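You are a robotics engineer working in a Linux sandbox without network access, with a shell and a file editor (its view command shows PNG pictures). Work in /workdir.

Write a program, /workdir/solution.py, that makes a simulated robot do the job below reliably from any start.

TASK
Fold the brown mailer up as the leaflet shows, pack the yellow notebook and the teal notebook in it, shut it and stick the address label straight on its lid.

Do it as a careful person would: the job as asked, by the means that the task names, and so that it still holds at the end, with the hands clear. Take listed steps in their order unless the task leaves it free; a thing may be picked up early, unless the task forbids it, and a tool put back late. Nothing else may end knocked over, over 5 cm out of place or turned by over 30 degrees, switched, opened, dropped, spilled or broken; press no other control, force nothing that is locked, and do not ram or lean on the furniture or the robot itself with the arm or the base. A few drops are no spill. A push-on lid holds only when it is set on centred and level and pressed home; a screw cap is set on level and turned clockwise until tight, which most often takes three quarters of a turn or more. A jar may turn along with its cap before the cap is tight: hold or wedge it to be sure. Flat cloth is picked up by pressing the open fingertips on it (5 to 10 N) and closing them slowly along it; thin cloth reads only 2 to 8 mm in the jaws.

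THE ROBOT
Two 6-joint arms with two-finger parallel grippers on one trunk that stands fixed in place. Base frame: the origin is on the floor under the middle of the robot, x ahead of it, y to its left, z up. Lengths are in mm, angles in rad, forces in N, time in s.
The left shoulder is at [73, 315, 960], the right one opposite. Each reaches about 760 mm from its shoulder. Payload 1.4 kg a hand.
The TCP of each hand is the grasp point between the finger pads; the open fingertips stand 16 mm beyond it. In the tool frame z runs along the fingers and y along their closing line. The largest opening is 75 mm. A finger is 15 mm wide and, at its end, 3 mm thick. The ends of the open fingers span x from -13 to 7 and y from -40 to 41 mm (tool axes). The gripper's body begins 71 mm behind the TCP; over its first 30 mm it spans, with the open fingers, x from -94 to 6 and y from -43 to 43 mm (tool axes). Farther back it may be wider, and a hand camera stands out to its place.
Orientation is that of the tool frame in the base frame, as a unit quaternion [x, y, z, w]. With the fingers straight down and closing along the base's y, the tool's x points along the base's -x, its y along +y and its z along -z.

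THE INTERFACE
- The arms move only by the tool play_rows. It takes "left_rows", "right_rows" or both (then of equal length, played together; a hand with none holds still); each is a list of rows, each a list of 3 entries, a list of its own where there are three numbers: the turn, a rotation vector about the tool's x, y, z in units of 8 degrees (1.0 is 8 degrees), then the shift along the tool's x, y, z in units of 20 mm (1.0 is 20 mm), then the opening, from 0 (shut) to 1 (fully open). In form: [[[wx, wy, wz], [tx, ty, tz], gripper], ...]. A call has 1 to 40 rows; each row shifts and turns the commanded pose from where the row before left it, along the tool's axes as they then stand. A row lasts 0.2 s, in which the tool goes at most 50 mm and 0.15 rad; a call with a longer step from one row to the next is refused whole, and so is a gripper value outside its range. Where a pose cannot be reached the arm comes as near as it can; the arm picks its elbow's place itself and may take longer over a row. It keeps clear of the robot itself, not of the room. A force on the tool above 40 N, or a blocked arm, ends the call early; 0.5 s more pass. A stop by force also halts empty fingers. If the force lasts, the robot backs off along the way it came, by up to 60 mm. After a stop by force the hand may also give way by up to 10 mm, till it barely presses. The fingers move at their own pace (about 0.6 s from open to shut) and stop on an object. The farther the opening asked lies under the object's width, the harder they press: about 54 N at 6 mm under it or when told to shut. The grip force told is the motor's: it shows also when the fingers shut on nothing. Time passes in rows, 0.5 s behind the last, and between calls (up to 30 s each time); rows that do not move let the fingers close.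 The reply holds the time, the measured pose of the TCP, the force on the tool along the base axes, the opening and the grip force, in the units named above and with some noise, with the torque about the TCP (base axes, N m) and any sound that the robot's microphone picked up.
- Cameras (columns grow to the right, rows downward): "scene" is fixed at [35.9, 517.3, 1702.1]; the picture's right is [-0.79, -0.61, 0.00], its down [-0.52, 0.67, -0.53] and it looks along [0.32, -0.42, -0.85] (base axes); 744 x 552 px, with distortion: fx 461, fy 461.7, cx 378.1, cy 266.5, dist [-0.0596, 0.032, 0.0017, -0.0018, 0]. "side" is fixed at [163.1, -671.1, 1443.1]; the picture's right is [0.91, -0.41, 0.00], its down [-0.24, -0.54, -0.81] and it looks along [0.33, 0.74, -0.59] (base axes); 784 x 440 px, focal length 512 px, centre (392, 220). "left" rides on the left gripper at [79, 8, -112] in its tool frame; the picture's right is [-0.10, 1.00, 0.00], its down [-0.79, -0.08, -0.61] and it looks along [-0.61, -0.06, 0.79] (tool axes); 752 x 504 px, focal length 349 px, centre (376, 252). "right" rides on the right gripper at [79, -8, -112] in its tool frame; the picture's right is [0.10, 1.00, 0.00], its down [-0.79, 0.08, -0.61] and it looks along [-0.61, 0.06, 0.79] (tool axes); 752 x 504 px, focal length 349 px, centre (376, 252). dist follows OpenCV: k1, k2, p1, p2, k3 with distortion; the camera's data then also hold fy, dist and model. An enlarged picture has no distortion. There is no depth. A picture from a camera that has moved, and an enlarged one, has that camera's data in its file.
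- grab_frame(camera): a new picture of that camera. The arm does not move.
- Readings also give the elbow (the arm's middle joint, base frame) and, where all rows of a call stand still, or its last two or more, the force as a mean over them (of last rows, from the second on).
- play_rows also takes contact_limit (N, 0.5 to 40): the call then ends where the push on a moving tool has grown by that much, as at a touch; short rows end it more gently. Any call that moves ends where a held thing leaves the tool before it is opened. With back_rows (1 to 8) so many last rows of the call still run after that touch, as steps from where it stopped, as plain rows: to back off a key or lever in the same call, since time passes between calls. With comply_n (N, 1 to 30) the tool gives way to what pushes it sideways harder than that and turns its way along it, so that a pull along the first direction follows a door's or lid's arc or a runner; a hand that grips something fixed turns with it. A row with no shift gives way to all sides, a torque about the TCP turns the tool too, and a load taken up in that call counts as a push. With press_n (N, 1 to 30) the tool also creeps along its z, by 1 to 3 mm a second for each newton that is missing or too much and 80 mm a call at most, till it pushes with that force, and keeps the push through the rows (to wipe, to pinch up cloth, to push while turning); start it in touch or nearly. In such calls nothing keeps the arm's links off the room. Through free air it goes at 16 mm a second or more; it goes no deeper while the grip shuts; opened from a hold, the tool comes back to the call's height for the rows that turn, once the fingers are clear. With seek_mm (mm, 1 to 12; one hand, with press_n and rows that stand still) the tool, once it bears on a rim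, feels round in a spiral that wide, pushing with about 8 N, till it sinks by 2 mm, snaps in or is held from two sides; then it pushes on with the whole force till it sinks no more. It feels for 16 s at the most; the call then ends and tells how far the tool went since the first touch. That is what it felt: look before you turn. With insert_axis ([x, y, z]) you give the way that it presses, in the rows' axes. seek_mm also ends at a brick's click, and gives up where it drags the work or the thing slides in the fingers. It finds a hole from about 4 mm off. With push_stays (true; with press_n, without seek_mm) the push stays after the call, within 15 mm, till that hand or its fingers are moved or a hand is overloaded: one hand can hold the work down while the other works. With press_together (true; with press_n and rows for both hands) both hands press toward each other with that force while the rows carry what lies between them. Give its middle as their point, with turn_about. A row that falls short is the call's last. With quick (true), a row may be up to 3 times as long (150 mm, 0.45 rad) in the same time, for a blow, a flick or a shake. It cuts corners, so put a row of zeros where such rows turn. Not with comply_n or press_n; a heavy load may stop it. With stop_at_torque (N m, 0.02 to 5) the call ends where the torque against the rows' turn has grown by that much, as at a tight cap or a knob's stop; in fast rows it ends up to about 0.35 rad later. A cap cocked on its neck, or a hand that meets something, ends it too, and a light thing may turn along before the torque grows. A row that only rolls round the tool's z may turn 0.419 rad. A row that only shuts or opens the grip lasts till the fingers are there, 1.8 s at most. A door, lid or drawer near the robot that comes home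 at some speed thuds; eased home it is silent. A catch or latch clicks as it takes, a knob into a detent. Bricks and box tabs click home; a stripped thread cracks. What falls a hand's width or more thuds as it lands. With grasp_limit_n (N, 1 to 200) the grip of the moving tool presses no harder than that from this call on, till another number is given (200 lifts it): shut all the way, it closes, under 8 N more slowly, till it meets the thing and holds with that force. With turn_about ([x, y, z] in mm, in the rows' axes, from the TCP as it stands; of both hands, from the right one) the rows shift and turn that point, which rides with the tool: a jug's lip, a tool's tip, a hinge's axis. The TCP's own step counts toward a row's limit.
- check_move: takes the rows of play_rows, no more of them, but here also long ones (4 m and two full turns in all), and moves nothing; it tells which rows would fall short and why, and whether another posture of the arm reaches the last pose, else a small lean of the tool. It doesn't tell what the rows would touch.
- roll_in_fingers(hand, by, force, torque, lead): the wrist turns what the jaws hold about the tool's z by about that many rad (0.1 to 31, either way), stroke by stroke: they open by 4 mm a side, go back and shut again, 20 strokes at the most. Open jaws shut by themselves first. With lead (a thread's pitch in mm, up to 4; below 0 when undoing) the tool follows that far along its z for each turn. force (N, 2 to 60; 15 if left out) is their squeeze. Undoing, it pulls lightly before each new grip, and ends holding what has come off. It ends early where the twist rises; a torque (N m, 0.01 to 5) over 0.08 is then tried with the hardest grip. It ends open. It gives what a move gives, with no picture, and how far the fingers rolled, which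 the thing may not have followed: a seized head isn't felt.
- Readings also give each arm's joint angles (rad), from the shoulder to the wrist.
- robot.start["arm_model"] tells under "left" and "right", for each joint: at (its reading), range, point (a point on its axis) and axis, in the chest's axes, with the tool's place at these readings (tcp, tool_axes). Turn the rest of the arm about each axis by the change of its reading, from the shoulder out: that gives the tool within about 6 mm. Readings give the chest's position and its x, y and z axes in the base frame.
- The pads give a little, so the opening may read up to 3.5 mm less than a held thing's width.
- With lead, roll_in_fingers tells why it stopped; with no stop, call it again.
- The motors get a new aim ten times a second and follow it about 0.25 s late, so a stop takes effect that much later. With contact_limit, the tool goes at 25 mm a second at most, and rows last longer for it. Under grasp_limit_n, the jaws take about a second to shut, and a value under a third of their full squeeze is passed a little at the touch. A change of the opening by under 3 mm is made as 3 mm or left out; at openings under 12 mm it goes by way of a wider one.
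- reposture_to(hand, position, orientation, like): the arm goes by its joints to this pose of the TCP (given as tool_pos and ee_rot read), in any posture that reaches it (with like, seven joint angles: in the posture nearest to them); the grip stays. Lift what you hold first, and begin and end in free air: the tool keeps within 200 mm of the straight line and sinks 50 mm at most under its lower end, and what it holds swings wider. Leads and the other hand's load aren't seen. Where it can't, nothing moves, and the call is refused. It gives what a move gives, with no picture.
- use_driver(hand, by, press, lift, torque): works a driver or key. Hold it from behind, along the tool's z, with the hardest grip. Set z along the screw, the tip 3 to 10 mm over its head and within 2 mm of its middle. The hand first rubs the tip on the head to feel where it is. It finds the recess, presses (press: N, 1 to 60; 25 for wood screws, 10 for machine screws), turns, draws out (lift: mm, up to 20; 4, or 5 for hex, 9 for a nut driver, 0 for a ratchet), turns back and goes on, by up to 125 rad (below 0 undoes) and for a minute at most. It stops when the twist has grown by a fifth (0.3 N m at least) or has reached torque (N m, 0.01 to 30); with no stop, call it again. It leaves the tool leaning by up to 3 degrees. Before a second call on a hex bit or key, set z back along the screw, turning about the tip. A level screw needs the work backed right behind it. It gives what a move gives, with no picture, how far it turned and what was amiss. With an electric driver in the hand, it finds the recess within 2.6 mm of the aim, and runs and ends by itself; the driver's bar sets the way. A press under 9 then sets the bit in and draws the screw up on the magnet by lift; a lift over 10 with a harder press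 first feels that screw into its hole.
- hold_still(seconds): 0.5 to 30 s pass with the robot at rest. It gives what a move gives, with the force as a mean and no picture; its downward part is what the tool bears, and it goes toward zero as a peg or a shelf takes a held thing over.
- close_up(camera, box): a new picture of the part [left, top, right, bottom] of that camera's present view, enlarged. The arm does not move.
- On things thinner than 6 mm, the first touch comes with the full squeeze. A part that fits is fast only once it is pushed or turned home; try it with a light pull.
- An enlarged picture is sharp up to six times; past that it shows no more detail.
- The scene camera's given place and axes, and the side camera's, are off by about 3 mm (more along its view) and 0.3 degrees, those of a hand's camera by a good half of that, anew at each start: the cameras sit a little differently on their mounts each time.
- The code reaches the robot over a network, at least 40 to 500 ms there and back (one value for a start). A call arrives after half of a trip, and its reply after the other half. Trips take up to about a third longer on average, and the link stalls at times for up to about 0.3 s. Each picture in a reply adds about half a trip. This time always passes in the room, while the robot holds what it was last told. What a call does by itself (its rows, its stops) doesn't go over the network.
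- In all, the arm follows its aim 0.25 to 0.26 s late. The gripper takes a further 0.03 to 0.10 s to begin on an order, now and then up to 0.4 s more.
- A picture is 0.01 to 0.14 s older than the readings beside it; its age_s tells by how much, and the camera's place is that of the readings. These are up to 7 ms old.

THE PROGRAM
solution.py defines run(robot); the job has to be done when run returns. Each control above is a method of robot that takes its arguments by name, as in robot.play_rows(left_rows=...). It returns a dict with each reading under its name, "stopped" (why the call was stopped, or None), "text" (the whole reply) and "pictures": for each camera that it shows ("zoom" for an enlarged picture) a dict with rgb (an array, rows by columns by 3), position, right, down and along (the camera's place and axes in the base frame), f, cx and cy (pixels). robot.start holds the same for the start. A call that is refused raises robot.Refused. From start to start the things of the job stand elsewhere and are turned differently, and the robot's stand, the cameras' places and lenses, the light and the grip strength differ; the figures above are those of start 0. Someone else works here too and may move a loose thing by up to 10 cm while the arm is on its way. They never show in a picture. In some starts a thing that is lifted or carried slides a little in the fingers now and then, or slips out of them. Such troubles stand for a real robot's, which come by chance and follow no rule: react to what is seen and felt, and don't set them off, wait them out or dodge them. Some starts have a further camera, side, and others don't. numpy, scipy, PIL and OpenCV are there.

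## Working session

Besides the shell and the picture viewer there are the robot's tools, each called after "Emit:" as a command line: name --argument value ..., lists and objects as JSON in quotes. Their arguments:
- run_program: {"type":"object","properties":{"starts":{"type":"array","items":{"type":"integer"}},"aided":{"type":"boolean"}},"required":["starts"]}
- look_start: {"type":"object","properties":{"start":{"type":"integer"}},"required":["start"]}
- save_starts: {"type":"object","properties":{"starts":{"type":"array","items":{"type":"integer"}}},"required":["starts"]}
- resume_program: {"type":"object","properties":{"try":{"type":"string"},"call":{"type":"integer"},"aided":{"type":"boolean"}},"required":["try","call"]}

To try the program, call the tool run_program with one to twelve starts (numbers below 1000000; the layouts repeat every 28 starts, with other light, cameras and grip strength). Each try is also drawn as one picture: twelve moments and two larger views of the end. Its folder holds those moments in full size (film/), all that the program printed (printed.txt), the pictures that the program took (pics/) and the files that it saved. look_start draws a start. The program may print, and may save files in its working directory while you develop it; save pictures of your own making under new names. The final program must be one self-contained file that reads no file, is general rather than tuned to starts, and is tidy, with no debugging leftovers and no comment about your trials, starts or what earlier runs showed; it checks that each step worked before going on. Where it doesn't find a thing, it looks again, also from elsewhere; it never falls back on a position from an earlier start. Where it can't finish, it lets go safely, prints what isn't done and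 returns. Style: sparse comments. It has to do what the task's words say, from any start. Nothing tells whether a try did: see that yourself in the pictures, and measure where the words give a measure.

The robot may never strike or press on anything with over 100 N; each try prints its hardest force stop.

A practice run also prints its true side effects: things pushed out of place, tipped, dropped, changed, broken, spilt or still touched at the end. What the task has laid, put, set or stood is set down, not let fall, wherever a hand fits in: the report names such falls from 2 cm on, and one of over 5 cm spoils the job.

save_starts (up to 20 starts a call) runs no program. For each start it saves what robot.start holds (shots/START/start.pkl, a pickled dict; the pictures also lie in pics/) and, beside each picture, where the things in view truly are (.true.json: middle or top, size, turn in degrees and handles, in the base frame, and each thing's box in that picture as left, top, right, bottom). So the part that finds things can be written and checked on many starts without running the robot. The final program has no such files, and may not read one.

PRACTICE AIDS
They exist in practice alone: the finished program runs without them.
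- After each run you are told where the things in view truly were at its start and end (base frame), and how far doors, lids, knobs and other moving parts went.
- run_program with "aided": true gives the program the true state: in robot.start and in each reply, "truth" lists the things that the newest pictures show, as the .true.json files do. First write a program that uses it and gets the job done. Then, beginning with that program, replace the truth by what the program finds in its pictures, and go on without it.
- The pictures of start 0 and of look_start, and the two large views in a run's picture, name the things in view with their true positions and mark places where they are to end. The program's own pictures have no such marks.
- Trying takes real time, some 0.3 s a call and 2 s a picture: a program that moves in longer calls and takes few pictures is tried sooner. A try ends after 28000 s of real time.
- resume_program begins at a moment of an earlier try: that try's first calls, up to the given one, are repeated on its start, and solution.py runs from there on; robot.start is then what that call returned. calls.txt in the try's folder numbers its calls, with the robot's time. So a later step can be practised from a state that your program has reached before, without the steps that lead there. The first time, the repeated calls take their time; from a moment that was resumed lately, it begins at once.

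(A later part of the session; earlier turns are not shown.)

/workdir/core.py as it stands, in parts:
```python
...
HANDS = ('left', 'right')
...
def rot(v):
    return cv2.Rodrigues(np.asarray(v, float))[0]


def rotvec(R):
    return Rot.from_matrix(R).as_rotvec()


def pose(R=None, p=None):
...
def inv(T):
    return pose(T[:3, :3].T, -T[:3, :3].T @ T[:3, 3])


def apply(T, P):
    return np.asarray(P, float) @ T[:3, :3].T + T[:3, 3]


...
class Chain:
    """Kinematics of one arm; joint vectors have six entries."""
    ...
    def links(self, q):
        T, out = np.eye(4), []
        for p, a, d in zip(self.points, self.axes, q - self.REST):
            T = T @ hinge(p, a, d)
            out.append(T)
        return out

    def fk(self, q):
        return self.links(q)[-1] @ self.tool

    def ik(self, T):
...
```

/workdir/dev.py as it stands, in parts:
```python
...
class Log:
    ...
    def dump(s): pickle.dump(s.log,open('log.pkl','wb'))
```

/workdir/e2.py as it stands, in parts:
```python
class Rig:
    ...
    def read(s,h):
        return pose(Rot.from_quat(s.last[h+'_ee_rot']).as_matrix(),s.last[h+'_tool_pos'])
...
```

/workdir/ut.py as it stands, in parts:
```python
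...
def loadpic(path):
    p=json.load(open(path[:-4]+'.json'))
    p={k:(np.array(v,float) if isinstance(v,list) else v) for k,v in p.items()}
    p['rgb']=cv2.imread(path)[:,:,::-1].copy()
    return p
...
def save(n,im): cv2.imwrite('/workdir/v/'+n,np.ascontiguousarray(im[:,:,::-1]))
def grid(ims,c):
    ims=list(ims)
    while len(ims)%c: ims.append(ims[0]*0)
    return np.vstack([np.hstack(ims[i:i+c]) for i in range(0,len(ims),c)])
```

View /workdir/v/a.jpg

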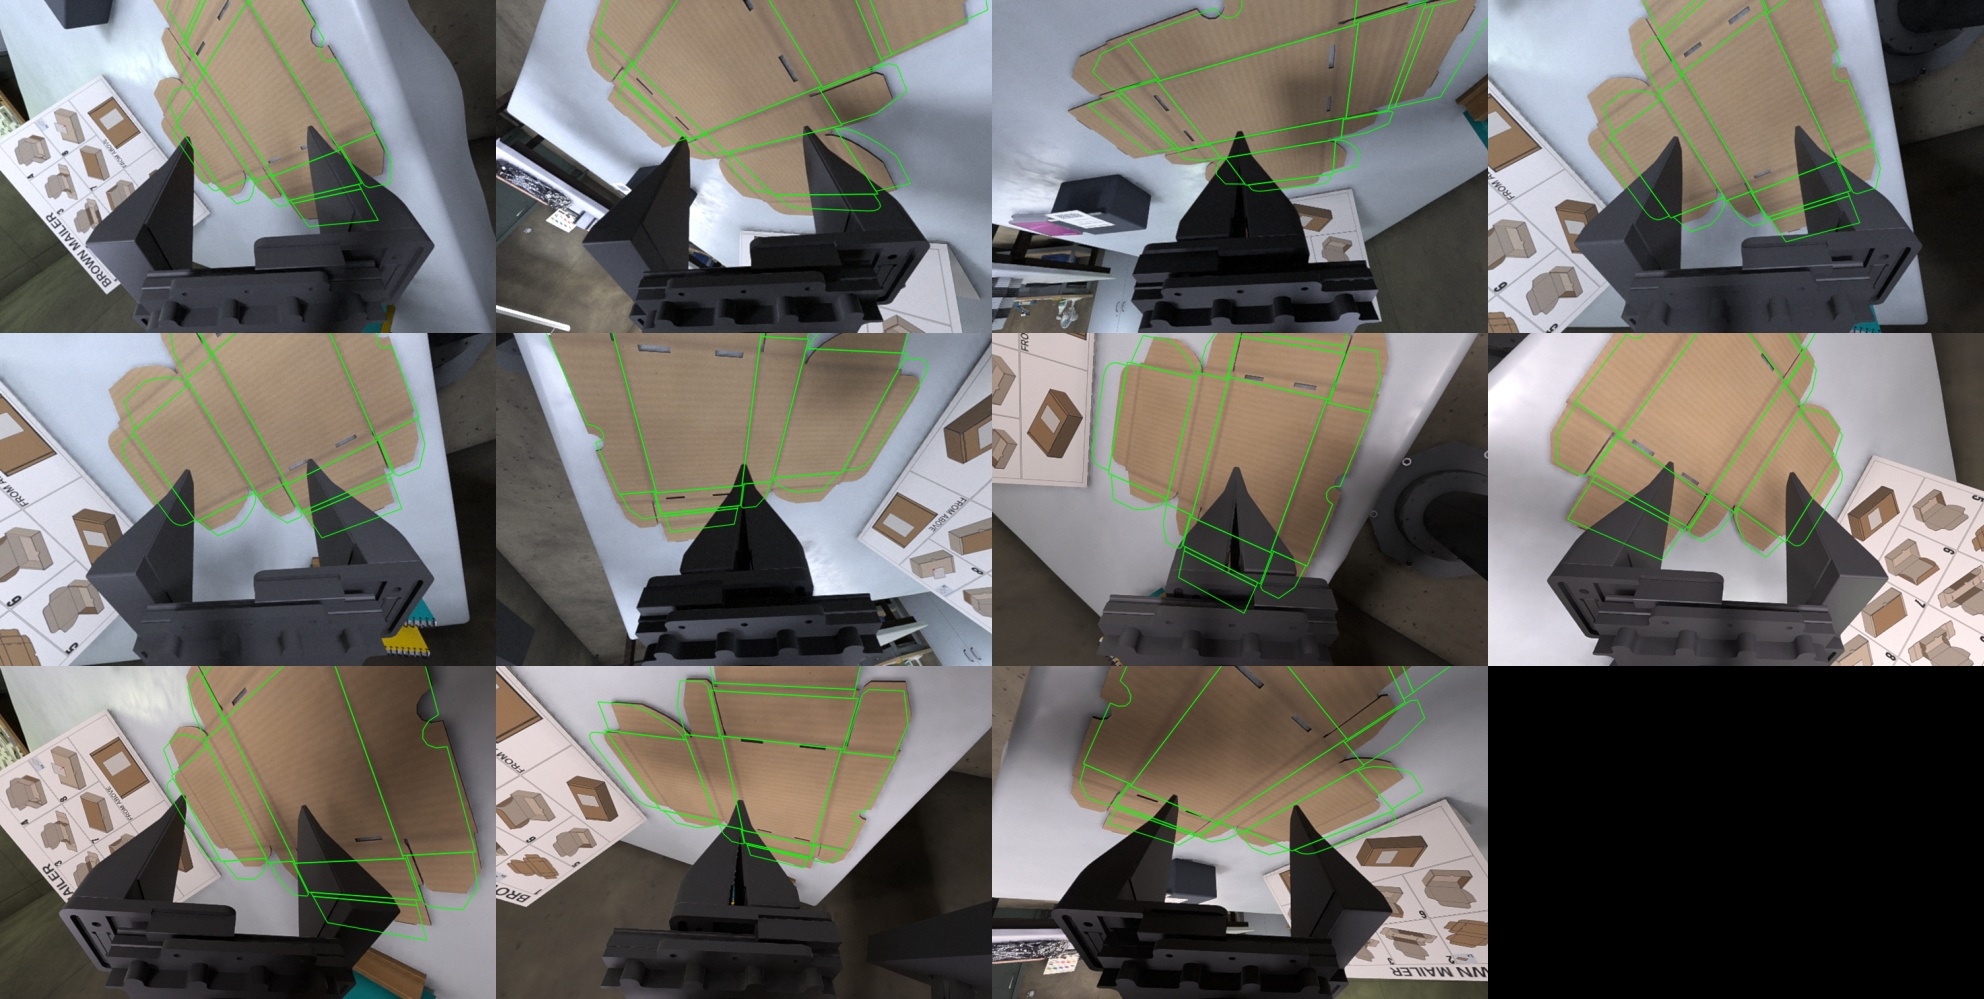

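```bash
cd /workdir; python3 -c "
from ut import *
fs=sorted(glob.glob('runs/005_start22/pics/*_[lr]*.png'))[2::4]
a=loadpic(fs[1])['rgb'][20:270,400:680]; b=loadpic(fs[2])['rgb'][0:250,100:380]; c=loadpic(fs[9])['rgb'][0:250,140:420]
save('a.jpg',np.hstack([cv2.resize(i,None,fx=2.4,fy=2.4,interpolation=cv2.INTER_CUBIC) for i in (a,b,c)]))
"
```

```text
(no output)
```

View /workdir/v/a.jpg

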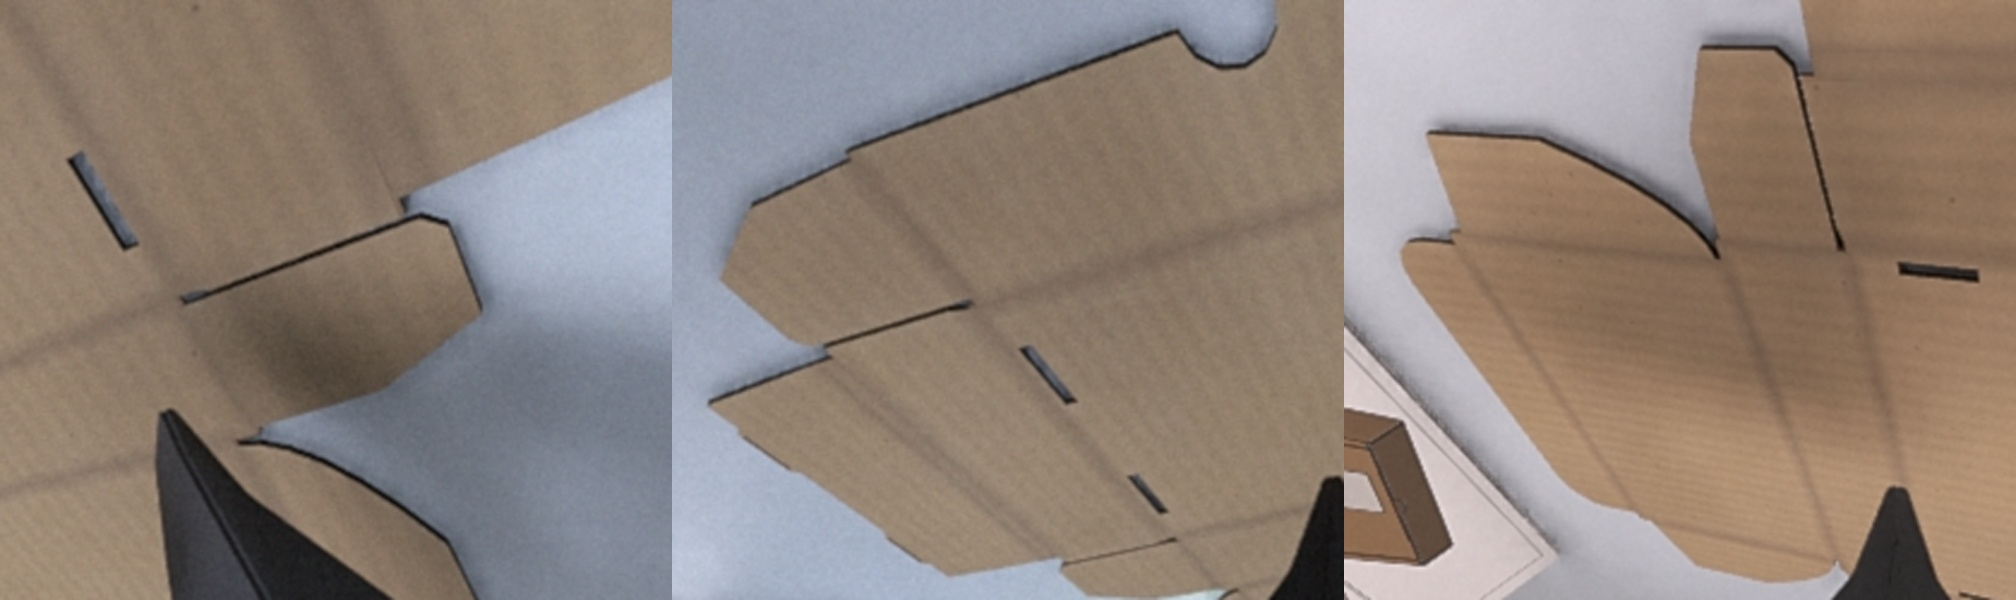

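```bash
cd /workdir; cat > vis.py <<'E'


class View:
    """One picture with its camera; T is the camera's pose (right, down, along)."""

    def __init__(self, pic):
        self.rgb = np.asarray(pic['rgb'], np.float32)
        U, _, V = np.linalg.svd(np.column_stack([pic['right'], pic['down'], pic['along']]))
        self.T = pose(U @ V, pic['position'])
        self.f = np.array([pic['f'], pic.get('fy') or pic['f']])
        self.c = np.array([pic['cx'], pic['cy']]) - 0.5
        self.dist = pic.get('dist')
        self.h, self.w = self.rgb.shape[:2]
        self.balance()

    def balance(self):
        px = self.rgb[::4, ::4].reshape(-1, 3)
        hi, lo = px.max(1), px.min(1)
        grey = px[(hi - lo < 0.24 * hi) & (hi > 70) & (hi < 250)]
        gain = np.ones(3)
        if len(grey) > 200:
            grey = grey[grey[:, 1] > np.percentile(grey[:, 1], 40)]
            gain = np.median(grey[:, 1:2] / grey, axis=0)
        self.rgb = self.rgb * gain.astype(np.float32)
        r, g, b = cv2.GaussianBlur(self.rgb, (0, 0), 0.7).transpose(2, 0, 1)
        self.warm, self.light = r - b, (r + g + b) / 3
        self.card = (r - b > 0.24 * r) & (r - b < 0.66 * r) & (g > 0.62 * r) & (g < 0.9 * r) & (r > 45)

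    def project(self, P, T=None):
        T = self.T if T is None else T
        C = (np.asarray(P, float) - T[:3, 3]) @ T[:3, :3]
        xy = C[..., :2] / np.maximum(C[..., 2:], 1)
        if self.dist is not None:
            k1, k2, p1, p2, k3 = self.dist
            x, y = xy[..., 0], xy[..., 1]
            r2 = x * x + y * y
            g = 1 + k1 * r2 + k2 * r2 ** 2 + k3 * r2 ** 3
            xy = np.stack([x * g + 2 * p1 * x * y + p2 * (r2 + 2 * x * x), y * g + p1 * (r2 + 2 * y * y) + 2 * p2 * x * y], -1)
        return xy * self.f + self.c

    def inside(self, uv, pad=0):
        return (uv[..., 0] >= pad) & (uv[..., 0] < self.w - 1 - pad) & (uv[..., 1] >= pad) & (uv[..., 1] < self.h - 1 - pad)


def sample(image, uv, border=0):
    uv = np.clip(uv, -1e4, 1e4).astype(np.float32)
    flat = uv.reshape(-1, uv.shape[-2], 2) if uv.ndim > 2 else uv[None]
    out = cv2.remap(image.astype(np.float32), flat[..., 0], flat[..., 1], cv2.INTER_LINEAR, borderValue=(border,) * 4)
    return out.reshape(uv.shape[:-1] + image.shape[2:])


def nudge(T, d):
    """T turned by d[:3] (rad) and shifted by d[3:] (mm), both in its own axes."""
    return T @ pose(rot(d[:3]), d[3:])


def solve(residual, x, steps, prior=None, scale=1.0, rounds=3):
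    """Robust Gauss-Newton; prior is (mean, sigma). Returns the estimate and its information matrix."""
    x = np.array(x, float)
    mean, sigma = prior if prior is not None else (x.copy(), np.asarray(steps) * 1e4)
    for _ in range(rounds):
        r = residual(x)
        J = np.column_stack([(residual(x + e * s) - r) / s for e, s in zip(np.eye(len(x)), steps)])
        w = 1 / (1 + (r / scale) ** 2) ** 2 / scale ** 2
        H = J.T @ (J * w[:, None]) + np.diag(1 / np.asarray(sigma) ** 2)
        x -= np.linalg.solve(H, J.T @ (w * r) + (x - mean) / np.asarray(sigma) ** 2)
    return x, H


def _cut_edges(step=4.0):
    """Points on the cut edges of each panel, with the outward direction there."""
    out = {}
    for name, (_, _, _, poly) in PANELS.items():
        pts, nrm = [], []
        for a, b in zip(poly, np.roll(poly, -1, 0)):
            L = np.linalg.norm(b - a)
            n = np.cross((b - a) / L, Z)
            k = max(1, int(L / step))
            for p in a + (b - a) * (np.arange(k)[:, None] + 0.5) / k:
                probe = tuple((p + 0.6 * n)[:2])
                if all(cv2.pointPolygonTest(o[3][:, :2].astype(np.float32), probe, False) < 0 for o in PANELS.values()):
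                    pts.append(p)
                    nrm.append(n)
        out[name] = (np.reshape(pts, (-1, 3)), np.reshape(nrm, (-1, 3)))
    return out


CUT = _cut_edges()


def _flat_outline():
    P = np.vstack([c[0] for c in CUT.values()])
    N = np.vstack([c[1] for c in CUT.values()])
    ax, ay = np.abs(P[:, 0]), np.abs(P[:, 1])
    keep = ~((ax < 150) & (ay > 61) & (ay < 67)) & ~((ax > 198) & (np.abs(ay - 33) < 14))
    return P[keep] + 1.5 * Z, N[keep]


FLAT, FLAT_OUT = _flat_outline()


def find_edges(view, signal, uv, normal, reach, least):
    """Offsets along the normals (px) of the steepest fall of signal, and whether there is one."""
    t = np.arange(-reach - 1, reach + 1.1, 0.5 if reach < 8 else 1.0)
    line = uv[:, None] + t[None, :, None] * normal[:, None]
    v = sample(signal, line)
    fall = (v[:, :-2] - v[:, 2:]) / (t[2] - t[0])
    fall[(sample(view.hidden, line[:, 1:-1], 1) > 0.01)] = 0
    i = np.argmax(fall * (1 - 0.5 * (t[1:-1] / (reach + 1)) ** 2), 1).clip(1, fall.shape[1] - 2)
    k = np.arange(len(uv))
    a, b, c = fall[k, i - 1], fall[k, i], fall[k, i + 1]
    shift = np.clip((a - c) / np.minimum(a - 2 * b + c, -1e-6) / 2, -1, 1)
    return t[1:-1][i] + shift * (t[1] - t[0]), (b > least) & (a != 0) & (c != 0)
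E
cat > t2.py <<'E'
for f in ('core','model','vis'): exec(open(f+'.py').read())
from ut import loadpic,save,grid,glob,pickle
import sys
run=sys.argv[1]
L=pickle.load(open(run+'/log.pkl','rb'))
m=[t for t in L[0][2]['truth'] if t['name']=='brown mailer'][0]
B=pose(rot(Z*np.radians(m['yaw'])),[*m['centre'][:2],761.5])
ims=[];data=[]
fs=sorted(glob.glob(run+'/pics/*_[lr]*.png'))[2:]
idx=[i for i,l in enumerate(L) if l[0]=='grab_frame' and l[1]['camera'] in HANDS]
for f,i in zip(fs,idx):
    h=L[i][1]['camera']; r=L[i-1][2]
    v=View(loadpic(f))
    dark=cv2.morphologyEx(((v.light<85)&(v.warm<12)).astype(np.uint8),cv2.MORPH_OPEN,np.ones((6,6)))
    v.hidden=cv2.dilate(dark,np.ones((7,7))).astype(np.float32)
    P=apply(B,FLAT); N=FLAT_OUT@B[:3,:3].T
    T=v.T.copy()
    for reach in (40,30,20,12,8,5,3,2):
        uv=v.project(P,T); n=v.project(P+N,T)-uv; t=v.project(P+np.cross(Z,N),T)-uv
        nn=np.c_[t[:,1],-t[:,0]]; nn*=np.sign((nn*n).sum(1))[:,None]/np.linalg.norm(nn,axis=1)[:,None]
        d,ok=find_edges(v,v.warm,uv,nn,reach,6); ok&=v.inside(uv,3)
        tgt=(uv+d[:,None]*nn)[ok]
        res=lambda x:((v.project(P[ok],nudge(T,x))-tgt)*nn[ok]).sum(1)
        x,H=solve(res,np.zeros(6),[1e-4]*3+[.05]*3,(np.zeros(6),[.03]*3+[6]*3),scale=max(reach*.5,1))
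        e=res(x);T=nudge(T,x)
    D=inv(v.T)@T
    Tr=pose(Rot.from_quat(r[h+'_ee_rot']).as_matrix(),r[h+'_tool_pos'])
    print(h,ok.sum(),'%.2f'%np.std(e),np.degrees(rotvec(D[:3,:3])),D[:3,3],np.sqrt(np.diag(np.linalg.inv(H)))[3:])
    data.append(dict(h=h,Tr=Tr,C0=v.T,C=T,P=FLAT[ok],N=FLAT_OUT[ok],tgt=tgt,n=nn[ok],e=e,q=np.delete(r[h+'_joint angles'],2),B=B,g=r[h+'_gripper_width']))
    im=np.clip(v.rgb,0,255).astype(np.uint8)
    for a,b in zip(v.project(P,T),ok): cv2.circle(im,np.int32(a),1,(0,255,0) if b else (255,0,0))
    ims.append(cv2.resize(im,None,fx=.66,fy=.66,interpolation=cv2.INTER_AREA))
save('a.jpg',grid(ims[::4],4))
pickle.dump(data,open(run+'/cal.pkl','wb'))
E
python3 t2.py runs/005_start22
```

```text
left 226 0.30 [-2.   2.   1.1] [ 1.3 -0.9  9. ] [0.6 0.6 0.4]
left 207 0.39 [-2.2  2.1 -0.4] [-4.2 -2.3  6.6] [0.6 0.8 0.2]
left 213 0.29 [-2.3  2.   0.8] [-2.3 -2.1  8.7] [0.6 0.5 0.2]
left 185 0.43 [-2.2  2.  -0.7] [-5.  -3.2  5.6] [0.5 0.7 0.2]
left 214 0.34 [ 2.   2.3 -0.6] [-0.7  3.5 -0.4] [0.6 0.3 0.2]
left 182 0.38 [ 2.9  0.7 -0.7] [ 0.2  2.1 -1.5] [0.8 0.4 0.2]
left 181 0.25 [1.4 2.5 0.9] [-3.4  3.5  1.8] [1.3 0.6 0.2]
left 215 0.32 [0.1 2.4 1.4] [ 2.6 -0.7  4.4] [0.8 0.3 0.2]
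left 236 0.37 [0.6 2.5 1.7] [ 1.9 -0.5  4.6] [0.5 0.3 0.2]
left 231 0.37 [ 2.5  1.1 -0.8] [-1.5  5.8 -0.8] [0.4 0.4 0.2]
left 215 0.36 [2.3 1.2 1.6] [ 1.9 -0.3  2.1] [0.6 0.6 0.4]
left 190 0.34 [0.3 2.7 1.1] [-1.3  0.2  4. ] [0.7 0.5 0.2]
left 218 0.31 [-2.6  2.1  0.2] [-3.4 -1.9  9.3] [0.6 0.8 0.2]
left 180 0.28 [0.1 2.6 1.4] [0.6 0.6 5.3] [0.8 0.3 0.2]
left 239 0.32 [-2.   1.8  1.6] [-0.3 -3.1 10. ] [0.5 0.3 0.1]
left 215 0.35 [0.4 2.5 1.5] [ 0.9 -0.8  3.2] [0.5 0.2 0.1]
left 213 0.34 [-2.1  2.2  0.4] [-3.2 -3.7  5.7] [0.7 1.  0.3]
left 185 0.31 [0.8 2.8 0.9] [-0.7  2.6  3.4] [0.9 0.4 0.2]
left 212 0.36 [ 2.9  0.7 -0.1] [ 1.   2.5 -0.9] [0.5 0.5 0.2]
left 214 0.31 [2.2 1.6 0.4] [-1.4  3.2  0. ] [0.5 0.4 0.2]
left 209 0.34 [ 2.9  0.5 -0.7] [-0.4  2.4 -1.5] [0.6 0.4 0.2]
left 193 0.31 [ 2.9 -0.7 -1. ] [ 1.8  3.1 -0.9] [1.1 0.9 0.3]
right 226 0.24 [-0.9  1.1  4. ] [  8.2  -0.1 -12. ] [0.6 0.7 0.5]
right 229 0.30 [-3.5 -2.5  1.7] [19.  -0.6 -4.9] [0.7 0.3 0.2]
right 216 0.30 [ 0.2 -5.3  0.8] [16.9 13.3 -3.5] [0.7 0.7 0.4]
right 233 0.27 [-3.4 -2.3  0.3] [19.  -6.6 -0.4] [0.8 0.4 0.2]
right 201 0.34 [-3.1  0.4  2.9] [ 9.9 -8.7 -8.6] [0.7 0.5 0.2]
right 193 0.24 [-2.8 -1.6 -0.4] [12.7 -7.5 -0.3] [0.6 0.4 0.2]
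right 218 0.30 [-2.9  0.1  0.3] [  4.3 -11.8  -1.3] [0.7 0.6 0.2]
right 156 0.22 [-3.6 -1.1  1. ] [12.2 -8.  -2.4] [1.6 0.5 0.3]
right 226 0.30 [-2.  -3.  -0.6] [17.4  0.7 -0.2] [0.6 0.5 0.1]
right 192 0.31 [ 1.3 -4.3 -0.2] [13.2 13.4 -1.6] [0.7 0.6 0.3]
right 201 0.32 [-2.1 -4.5  1.2] [19.8  6.1 -4.4] [0.8 0.7 0.2]
right 222 0.32 [-2.1 -3.8  0.1] [19.   5.7 -1.3] [0.5 0.5 0.2]
right 202 0.23 [-2.5 -2.2 -0.8] [16.3 -6.   0.1] [1.4 0.4 0.3]
right 154 0.31 [-3.3 -0.7  0.2] [ 10.5 -12.9  -1.7] [1.2 0.7 0.3]
right 270 0.30 [ 1.  -3.3 -0.9] [11.2 10.5 -2.3] [0.3 0.3 0.2]
right 215 0.29 [-3.6 -0.8  1.8] [11.8 -7.6 -3.4] [0.8 0.4 0.2]
right 185 0.30 [-2.9  1.2  1.1] [ -0.1 -12.7  -0.1] [0.5 0.6 0.2]
right 207 0.29 [-1.6 -5.2  2. ] [18.8  9.7 -5.2] [0.7 0.6 0.6]
right 223 0.26 [-2.5  0.6  3.9] [  9.   -8.3 -11.5] [0.5 0.4 0.1]
right 227 0.26 [-2.6 -0.9 -0.6] [ 6.7 -9.5 -1. ] [0.7 0.5 0.3]
right 244 0.28 [ 0.4 -3.7 -0.7] [11.9 10.4 -2.7] [0.4 0.5 0.2]
right 165 0.24 [-2.7 -1.5 -0.7] [12.6 -8.2  0.1] [0.7 0.3 0.2]
```

```bash
cd /workdir; cat > t3.py <<'E'
for f in ('core','model','vis'): exec(open(f+'.py').read())
import pickle,sys
from scipy.optimize import least_squares
np.set_printoptions(precision=2)
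data=pickle.load(open(sys.argv[1]+'/cal.pkl','rb'))
def gtorque(c,q):
    Ls=c.links(q)
    com=c.base+np.array([[0,0,0],[20,0,132],[142,0,318],[285,0,270],[265,0,240],[262,0,175.]]); m=[0,1.47,.98,.47,.4,.65]
    C=[apply(T,p) for T,p in zip(Ls,com)]
    return np.array([sum(mm*9.81e-3*np.cross(cc-apply(Ls[j],c.points[j]),-Z)@(Ls[j][:3,:3]@c.axes[j]) for mm,cc in zip(m[j:],C[j:])) for j in range(6)])
f=348.9;cc=np.array([375.5,251.5])
def proj(P,T):
    C=(P-T[:3,3])@T[:3,:3]; return C[:,:2]/C[:,2:]*f+cc
for h in HANDS:
    c=Chain(h); D=[d for d in data if d['h']==h]
    M=np.mean([inv(d['Tr'])@d['C0'] for d in D],0); U,_,V=np.linalg.svd(M[:3,:3]); M[:3,:3]=U@V
    print(h,M[:3,3],np.round(M[:3,:3].T,4).tolist())
    prev=None
    for d in D:
        d['q']=c.ik(d['C0']@inv(M))[0]; d['tau']=gtorque(c,d['q']); d['dir']=np.sign(d['q']-prev) if prev is not None else np.zeros(6); prev=d['q']
    for name,use in (('offs',[0,0,0]),('+flex',[1,0,0]),('+lash',[1,1,0]),('+dir',[1,1,1])):
        def dq(x,d): return np.radians(x[:6]+use[0]*x[6:12]*d['tau']+use[1]*x[12:18]*np.tanh(d['tau']/.03)+use[2]*x[27:33]*d['dir'])
        def cam(x,d): return nudge(c.fk(d['q']+dq(x,d))@M,np.r_[np.radians(x[18:21]),x[21:24]])
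        def BB(x): return nudge(D[0]['B'],np.r_[0,0,np.radians(x[24]),x[25:27],0])
        def res(x):
            return np.concatenate([((proj(apply(BB(x),d['P']),cam(x,d))-d['tgt'])*d['n']).sum(1)[np.abs(d['e'])<.8][::3] for d in D]+[.3*x/np.r_[[3]*6,[3]*6,[1]*6,[.2]*3,[2]*3,.3,.3,.3,[1]*6]])
        s=least_squares(res,np.zeros(33)); x=s.x
        E=np.array([np.r_[np.degrees(rotvec(e[:3,:3])),e[:3,3]] for e in [inv(cam(x,d)@inv(M))@(BB(x)@inv(d['B'])@d['C']@inv(M)) for d in D]])
        print(name,'rms px %.2f'%np.sqrt(np.mean(s.fun[:-33]**2)),'tcp err',E.std(0),'\n   off',x[:6],'flex',x[6:12],'lash',x[12:18],'dir',x[27:],'\n   cam',x[18:24],'B',x[24:27])
    print('tau',np.min([d['tau'] for d in D],0),np.max([d['tau'] for d in D],0))
E
python3 t3.py runs/005_start22
```

```text
left [  79.16    7.41 -112.59] [[-0.0992, 0.9951, 0.0007], [-0.7873, -0.0781, -0.6116], [-0.6086, -0.0612, 0.7911]]
offs rms px 1.27 tcp err [0.21 0.41 0.18 1.77 1.15 0.51] 
   off [-0.5  -0.35  1.06  1.29  1.43  0.17] flex [-0. -0. -0.  0. -0. -0.] lash [ 0.  0. -0.  0.  0. -0.] dir [0. 0. 0. 0. 0. 0.] 
   cam [-0.11  0.14  0.15 -1.32  1.17  0.45] B [-0.06 -4.99 -5.27]
+flex rms px 1.20 tcp err [0.22 0.43 0.16 1.69 1.12 0.51] 
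   off [-0.52 -1.2   1.19  1.14  1.39  0.18] flex [-0.    0.06  0.02  0.35  0.26 19.85] lash [ 0.  0. -0.  0. -0.  0.] dir [0. 0. 0. 0. 0. 0.] 
   cam [-0.16  0.18  0.18 -1.49  0.58  0.89] B [-0.09 -5.59 -5.91]
+lash rms px 1.14 tcp err [0.21 0.4  0.16 1.7  1.06 0.49] 
   off [ -0.5   -0.76   1.26 -13.31   1.43   0.17] flex [ 0.    0.04 -0.03  0.13  0.44 -1.02] lash [ 0.   -0.08  0.14 14.49 -0.09  0.64] dir [0. 0. 0. 0. 0. 0.] 
   cam [-0.15  0.15  0.16 -1.43  0.96  0.47] B [-0.13 -5.42 -5.72]
+dir rms px 0.85 tcp err [0.24 0.39 0.14 1.62 0.95 0.51] 
   off [ -0.44  -0.14   0.72 -15.9    1.47   0.34] flex [-0.    0.02  0.01  0.1  -0.49  0.81] lash [ 0.   -0.02  0.08 17.06  0.09  0.38] dir [-0.14 -0.01  0.01  0.04  0.02  0.01] 
   cam [-0.18  0.11  0.12 -1.42  1.89 -0.76] B [ 0.04 -4.53 -4.8 ]
tau [ 0.    5.03  5.09  0.07 -0.26 -0.01] [ 0.   11.92  5.55  1.05  0.33  0.01]
right [  79.1    -8.18 -112.38] [[0.0962, 0.9954, 0.0011], [-0.7871, 0.0767, -0.612], [-0.6093, 0.058, 0.7908]]
offs rms px 0.99 tcp err [0.1  0.11 0.17 0.91 0.73 0.97] 
   off [ 1.6  -0.1  -0.15 -2.54  2.46  2.3 ] flex [-0. -0.  0. -0.  0.  0.] lash [ 0. -0.  0.  0. -0. -0.] dir [0. 0. 0. 0. 0. 0.] 
   cam [ 0.02  0.07 -0.    2.7   0.45 -2.5 ] B [ 0.94 -3.94  6.58]
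+flex rms px 0.85 tcp err [0.15 0.11 0.13 0.85 0.98 0.52] 
   off [ 1.58 -1.37  1.38 -2.69  2.48  2.48] flex [-0.    0.08 -0.18  0.37  0.41 19.25] lash [ 0.  0.  0.  0.  0. -0.] dir [0. 0. 0. 0. 0. 0.] 
   cam [-0.11  0.06 -0.02  2.9  -0.4  -3.07] B [ 0.81 -2.58  4.35]
+lash rms px 0.78 tcp err [0.15 0.1  0.13 0.8  0.91 0.44] 
   off [ 1.57 -1.55  1.72 -2.85  2.49  2.53] flex [-0.    0.1  -0.24  0.42 -0.3   2.04] lash [ 0.   -0.16  0.18  0.04  0.19  0.48] dir [0. 0. 0. 0. 0. 0.] 
   cam [-0.11  0.07 -0.01  3.01 -0.32 -2.82] B [ 0.75 -2.5   4.2 ]
+dir rms px 0.46 tcp err [0.14 0.1  0.08 0.52 0.6  0.42] 
   off [ 1.53 -1.22  0.68 -2.93  2.43  2.54] flex [ 0.    0.09 -0.04  0.27 -0.09  1.34] lash [ 0.   -0.14  0.08  0.06  0.09  0.14] dir [-0.13 -0.03 -0.02 -0.01 -0.03 -0.02] 
   cam [-0.09  0.02 -0.06  3.13  0.9  -3.16] B [ 0.73 -2.82  4.72]
tau [ 0.    5.8   4.69 -0.23 -0.41 -0.01] [ 0.   12.07  5.62  1.11  0.32  0.01]
```

```bash
cd /workdir; cat > t4.py <<'E'
exec(open('t3.py').read().split("for h in HANDS:")[0])
import matplotlib; matplotlib.use('Agg'); import matplotlib.pyplot as plt
fig,ax=plt.subplots(4,6,figsize=(20,11))
for k,h in enumerate(HANDS):
    c=Chain(h); D=[d for d in data if d['h']==h]
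    M=np.mean([inv(d['Tr'])@d['C0'] for d in D],0); U,_,V=np.linalg.svd(M[:3,:3]); M[:3,:3]=U@V
    Q=np.array([c.ik(d['C0']@inv(M))[0] for d in D]); QT=np.array([c.ik(d['C']@inv(M))[0] for d in D]); tau=np.array([gtorque(c,q) for q in Q])
    dr=np.sign(np.diff(Q,axis=0,prepend=Q[:1]))
    for j in range(6):
        ax[2*k,j].scatter(Q[:,j],np.degrees(QT-Q)[:,j],c=dr[:,j],cmap='coolwarm'); ax[2*k,j].set_title(f'{h} dq{j+1} vs q')
        ax[2*k+1,j].scatter(tau[:,j],np.degrees(QT-Q)[:,j],c=dr[:,j],cmap='coolwarm'); ax[2*k+1,j].set_title('vs tau')
plt.tight_layout(); plt.savefig('v/a.png',dpi=80)
E
python3 t4.py runs/005_start22
```

```text
Traceback (most recent call last):
  File "/workdir/t4.py", line 2, in <module>
    import matplotlib; matplotlib.use('Agg'); import matplotlib.pyplot as plt
    ^^^^^^^^^^^^^^^^^
ModuleNotFoundError: No module named 'matplotlib'
```

View /workdir/v/a.png

```text
The path /workdir/v/a.png does not exist. Please provide a valid path.
```

```bash
cd /workdir; cat >> ut.py <<'E'
def plot(xs,ys,cols=None,title='',size=(330,250),line=False):
    im=np.full((size[1],size[0],3),255,np.uint8); xs=np.asarray(xs,float); ys=np.asarray(ys,float)
    x0,x1,y0,y1=xs.min(),xs.max()+1e-9,ys.min(),ys.max()+1e-9
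    pts=np.c_[45+(xs-x0)/(x1-x0)*(size[0]-55),size[1]-25-(ys-y0)/(y1-y0)*(size[1]-50)].astype(int)
    for i,p in enumerate(pts): cv2.circle(im,p,3,(0,0,0) if cols is None else ((255,0,0) if cols[i]>0 else (0,0,255)),-1)
    if line: cv2.polylines(im,[pts],False,(100,100,100))
    for t,p in ((title,(60,14)),('%.2f'%y1,(0,28)),('%.2f'%y0,(0,size[1]-22)),('%.2f'%x0,(40,size[1]-5)),('%.2f'%x1,(size[0]-45,size[1]-5))): cv2.putText(im,t,p,0,.45,(0,0,0))
    return im
E
cat > t4.py <<'E'
exec(open('t3.py').read().split("for h in HANDS:")[0])
from ut import plot,grid,save
ims=[]
for k,h in enumerate(HANDS):
    c=Chain(h); D=[d for d in data if d['h']==h]
    M=np.mean([inv(d['Tr'])@d['C0'] for d in D],0); U,_,V=np.linalg.svd(M[:3,:3]); M[:3,:3]=U@V
    Q=np.array([c.ik(d['C0']@inv(M))[0] for d in D]); QT=np.array([c.ik(d['C']@inv(M))[0] for d in D]); tau=np.array([gtorque(c,q) for q in Q])
    dr=np.sign(np.diff(Q,axis=0,prepend=Q[:1]))
    ims+=[plot(Q[:,j],np.degrees(QT-Q)[:,j],dr[:,j],f'{h} dq{j+1} vs q') for j in range(6)]
    ims+=[plot(tau[:,j],np.degrees(QT-Q)[:,j],dr[:,j],f'vs tau') for j in range(6)]
save('a.png',grid(ims,6))
E
python3 t4.py runs/005_start22
```

```text
(no output)
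```

View /workdir/v/a.png

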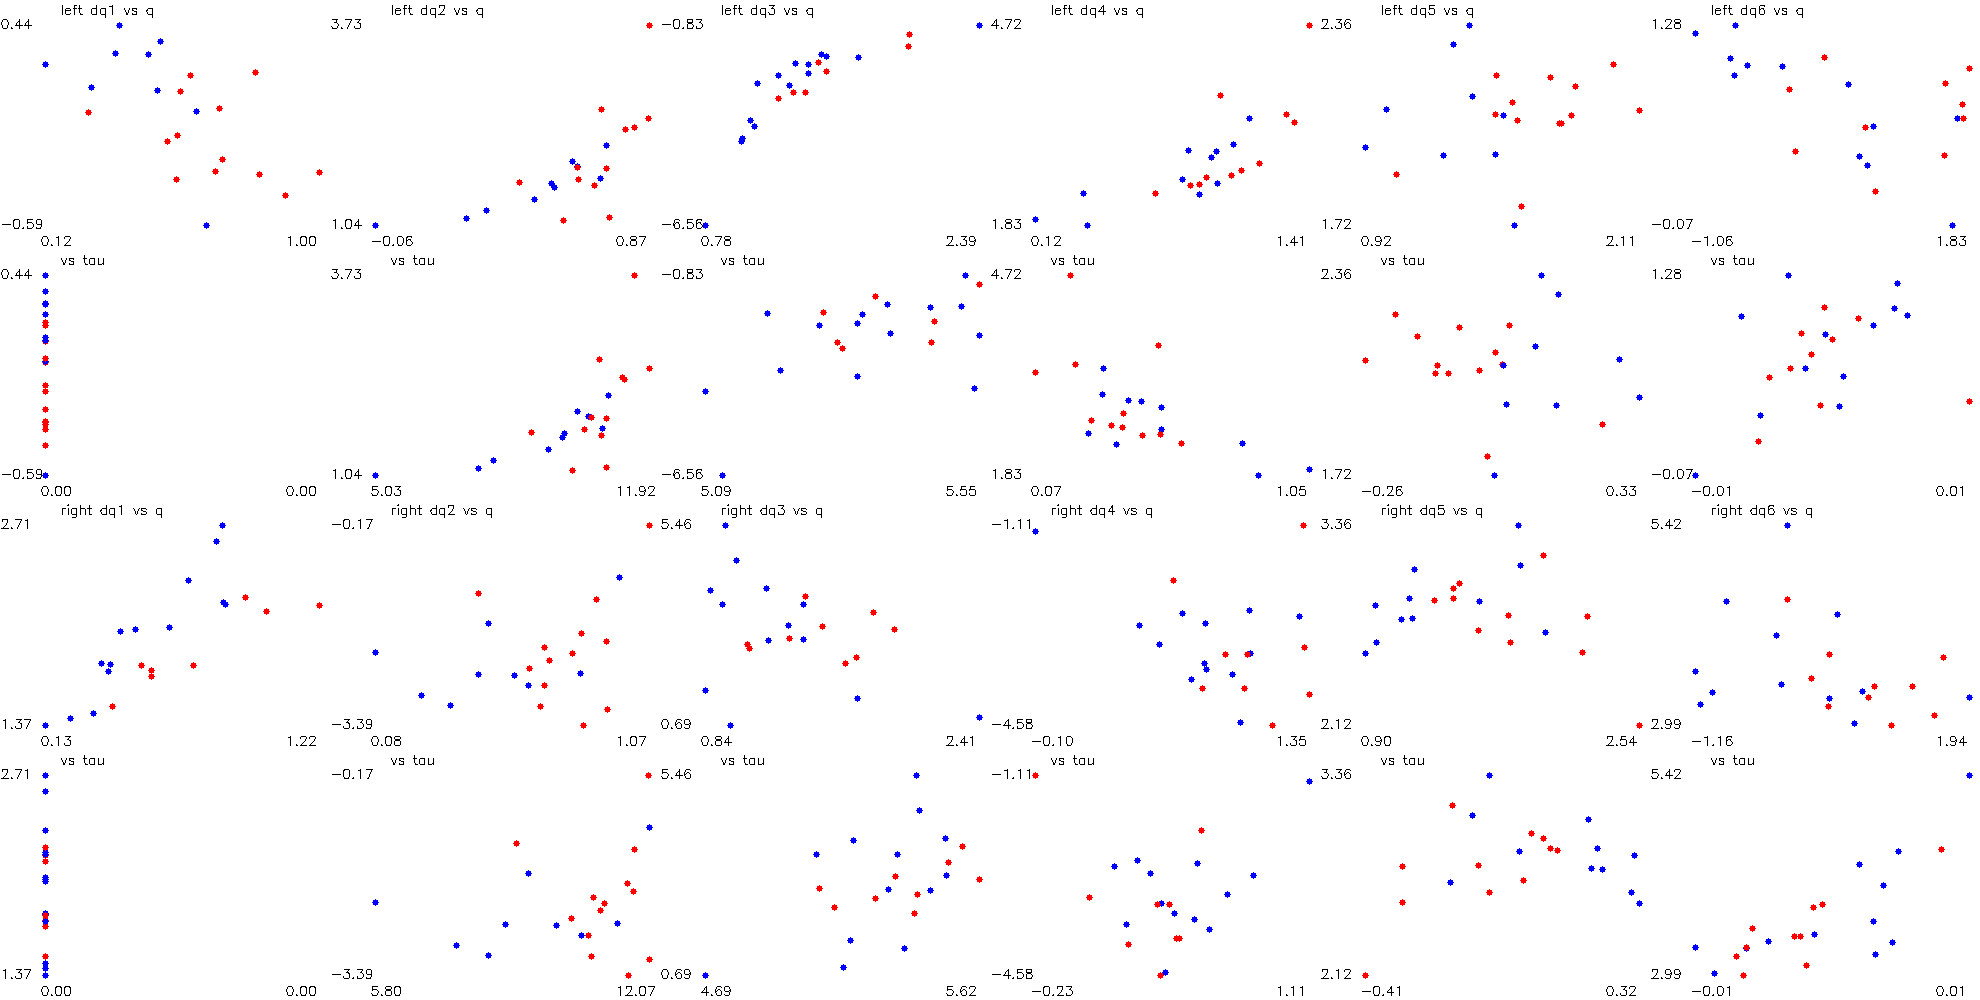

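```bash
cd /workdir; cat > t5.py <<'E'
exec(open('t3.py').read().split("for h in HANDS:")[0])
groups=dict(off=[3]*6,flex=[1]*6,lash=[1]*6,dir=[1]*6,cam=[.2]*3+[2]*3,base=[1,1,.01,8,8,8],link=[3]*6,gain=[1]*6,tool=[2,2,.01,5,5,5])
for h in HANDS:
    c=Chain(h); D=[d for d in data if d['h']==h]
    M=np.mean([inv(d['Tr'])@d['C0'] for d in D],0); U,_,V=np.linalg.svd(M[:3,:3]); M[:3,:3]=U@V
    prev=None
    for d in D:
        d['q']=c.ik(d['C0']@inv(M))[0]; d['tau']=gtorque(c,d['q']); d['dir']=np.sign(d['q']-prev) if prev is not None else np.zeros(6); prev=d['q']
    for use in ('off cam base','off cam base dir','off cam base dir flex','off cam base dir flex lash','off cam base dir flex lash link','off cam base dir flex lash gain'):
        use=use.split(); sig=np.concatenate([groups[u] for u in use])
        def par(x): 
            p={k:np.zeros(6) for k in groups}; p.update({u:x[6*i:6*i+6] for i,u in enumerate(use)}); return p
        dg=lambda v:np.r_[np.radians(v[:3]),v[3:]]
        def cam(p,d):
            q=d['q']+np.radians(p['off']+p['flex']*d['tau']+p['lash']*np.tanh(d['tau']/.03)+p['dir']*d['dir']+p['gain']*(d['q']-c.REST))
            Ls=c.links(q); T=Ls[-1]@c.tool; l=p['link']
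            T[:3,3]+=Ls[0][:3,:3]@[l[0],0,0]+Ls[1][:3,:3]@[0,0,l[1]]+Ls[2][:3,:3]@[l[2],0,0]+Ls[3][:3,:3]@[l[3],0,l[4]]+Ls[4][:3,:3]@[0,l[5],0]
            Tb=pose(None,c.base)
            return nudge(nudge(Tb,dg(p['base']))@inv(Tb)@T@M,dg(p['cam']))
        def res(x):
            p=par(x)
            return np.concatenate([((proj(apply(d['B'],d['P']),cam(p,d))-d['tgt'])*d['n']).sum(1)[np.abs(d['e'])<.8][::3] for d in D]+[.5*x/sig])
        s=least_squares(res,np.zeros(len(sig))); p=par(s.x)
        E=np.array([np.r_[np.degrees(rotvec(e[:3,:3])),e[:3,3]] for e in [inv(cam(p,d)@inv(M))@(d['C']@inv(M)) for d in D]])
        print(h,use,'rms px %.2f'%np.sqrt(np.mean(s.fun[:-len(sig)]**2)),'tcp err',E.std(0))
        if len(use)>4: print('    ',' '.join(f'{u} {p[u]}' for u in use))
E
python3 t5.py runs/005_start22
```

```text
left ['off', 'cam', 'base'] rms px 1.02 tcp err [0.09 0.1  0.16 0.78 0.71 0.39]
left ['off', 'cam', 'base', 'dir'] rms px 0.58 tcp err [0.1  0.09 0.05 0.4  0.48 0.31]
left ['off', 'cam', 'base', 'dir', 'flex'] rms px 0.47 tcp err [0.07 0.07 0.05 0.3  0.33 0.31]
     off [0.05 0.35 0.03 1.6  1.09 0.97] cam [-0.11  0.01  0.01 -0.27  1.91  0.13] base [ 0.18 -1.61 -0.    7.13 -2.69 -2.4 ] dir [-0.14 -0.03 -0.   -0.01 -0.02 -0.03] flex [-0.    0.07  0.1   0.38  1.27  0.34]
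left ['off', 'cam', 'base', 'dir', 'flex', 'lash'] rms px 0.40 tcp err [0.06 0.06 0.04 0.29 0.34 0.29]
     off [ 0.09  0.6   0.19 -6.02  1.14  1.  ] cam [-0.11 -0.02 -0.02 -0.2   1.83  0.21] base [ 0.14 -1.6  -0.    6.87 -2.3  -1.71] dir [-0.14 -0.03  0.    0.    0.   -0.03] flex [ 0.    0.05  0.06  0.34  0.92 -0.05] lash [0.   0.07 0.02 7.57 0.08 0.06]
left ['off', 'cam', 'base', 'dir', 'flex', 'lash', 'link'] rms px 0.40 tcp err [0.07 0.07 0.04 0.3  0.37 0.3 ]
     off [ 0.07  0.59  0.34 -5.57  1.3   0.94] cam [-0.11 -0.04 -0.03 -0.09  1.68  0.48] base [-0.03 -1.55 -0.    6.98 -1.55 -0.59] dir [-0.14 -0.03 -0.    0.    0.01 -0.04] flex [-0.    0.06  0.03  0.45  1.02 -0.02] lash [0.   0.07 0.04 7.06 0.08 0.08] link [ 0.18 -0.07  0.37 -0.38 -0.42 -1.22]
left ['off', 'cam', 'base', 'dir', 'flex', 'lash', 'gain'] rms px 0.40 tcp err [0.06 0.06 0.04 0.29 0.33 0.29]
     off [ 0.09  0.19  0.67 -5.56  1.14  0.98] cam [-0.11 -0.03 -0.02 -0.18  1.98  0.01] base [ 0.17 -1.55 -0.    6.76 -2.4  -2.18] dir [-0.14 -0.03 -0.    0.    0.01 -0.03] flex [ 0.    0.12 -0.06  0.41  1.05 -0.05] lash [0.   0.02 0.07 7.15 0.08 0.03] gain [-0.03 -0.52 -0.02 -0.02  0.1   0.  ]
right ['off', 'cam', 'base'] rms px 0.93 tcp err [0.14 0.11 0.2  1.01 0.96 0.7 ]
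right ['off', 'cam', 'base', 'dir'] rms px 0.61 tcp err [0.13 0.11 0.13 0.63 0.59 0.57]
right ['off', 'cam', 'base', 'dir', 'flex'] rms px 0.44 tcp err [0.1  0.07 0.07 0.39 0.47 0.37]
     off [ 0.93 -0.82 -0.05 -2.78  2.35  2.72] cam [-0.04  0.05 -0.02  2.62  0.73 -2.38] base [ 0.13 -0.61  0.   -8.42  0.85 -0.44] dir [-0.13 -0.02  0.    0.    0.01 -0.04] flex [0.   0.09 0.08 0.37 1.01 1.9 ]
right ['off', 'cam', 'base', 'dir', 'flex', 'lash'] rms px 0.41 tcp err [0.09 0.06 0.07 0.4  0.44 0.39]
     off [ 0.93 -0.37  0.22 -3.14  2.34  2.72] cam [-0.02  0.05 -0.02  2.76  0.37 -1.83] base [ 0.24 -0.77  0.   -9.    0.46  1.23] dir [-0.13 -0.02 -0.    0.   -0.01 -0.04] flex [ 0.    0.08  0.03  0.41  0.94 -0.1 ] lash [ 0.   -0.04  0.02  0.17  0.07  0.09]
right ['off', 'cam', 'base', 'dir', 'flex', 'lash', 'link'] rms px 0.38 tcp err [0.09 0.07 0.05 0.4  0.45 0.38]
     off [ 0.95  0.1  -0.39 -3.08  2.37  2.73] cam [-0.04  0.05 -0.02  2.73  1.64 -3.51] base [ 0.04 -0.45  0.   -6.29  1.95  0.25] dir [-0.14 -0.02 -0.    0.   -0.   -0.03] flex [-0.    0.04  0.07  0.23  0.56 -0.05] lash [ 0.    0.01 -0.04  0.16  0.07  0.08] link [-1.55  1.88 -1.64 -2.62 -0.76  0.07]
right ['off', 'cam', 'base', 'dir', 'flex', 'lash', 'gain'] rms px 0.40 tcp err [0.09 0.06 0.06 0.39 0.45 0.37]
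     off [ 1.   -0.11 -0.29 -3.09  2.35  2.72] cam [-0.02  0.06 -0.01  2.69  0.72 -2.47] base [ 0.15 -0.64  0.   -9.19  0.36  0.72] dir [-0.13 -0.02 -0.    0.01 -0.   -0.04] flex [-0.    0.03  0.1   0.29  2.09 -0.08] lash [ 0.   -0.01 -0.03  0.19  0.07  0.03] gain [-0.12  0.26 -0.01 -0.07  0.64  0.01]
```

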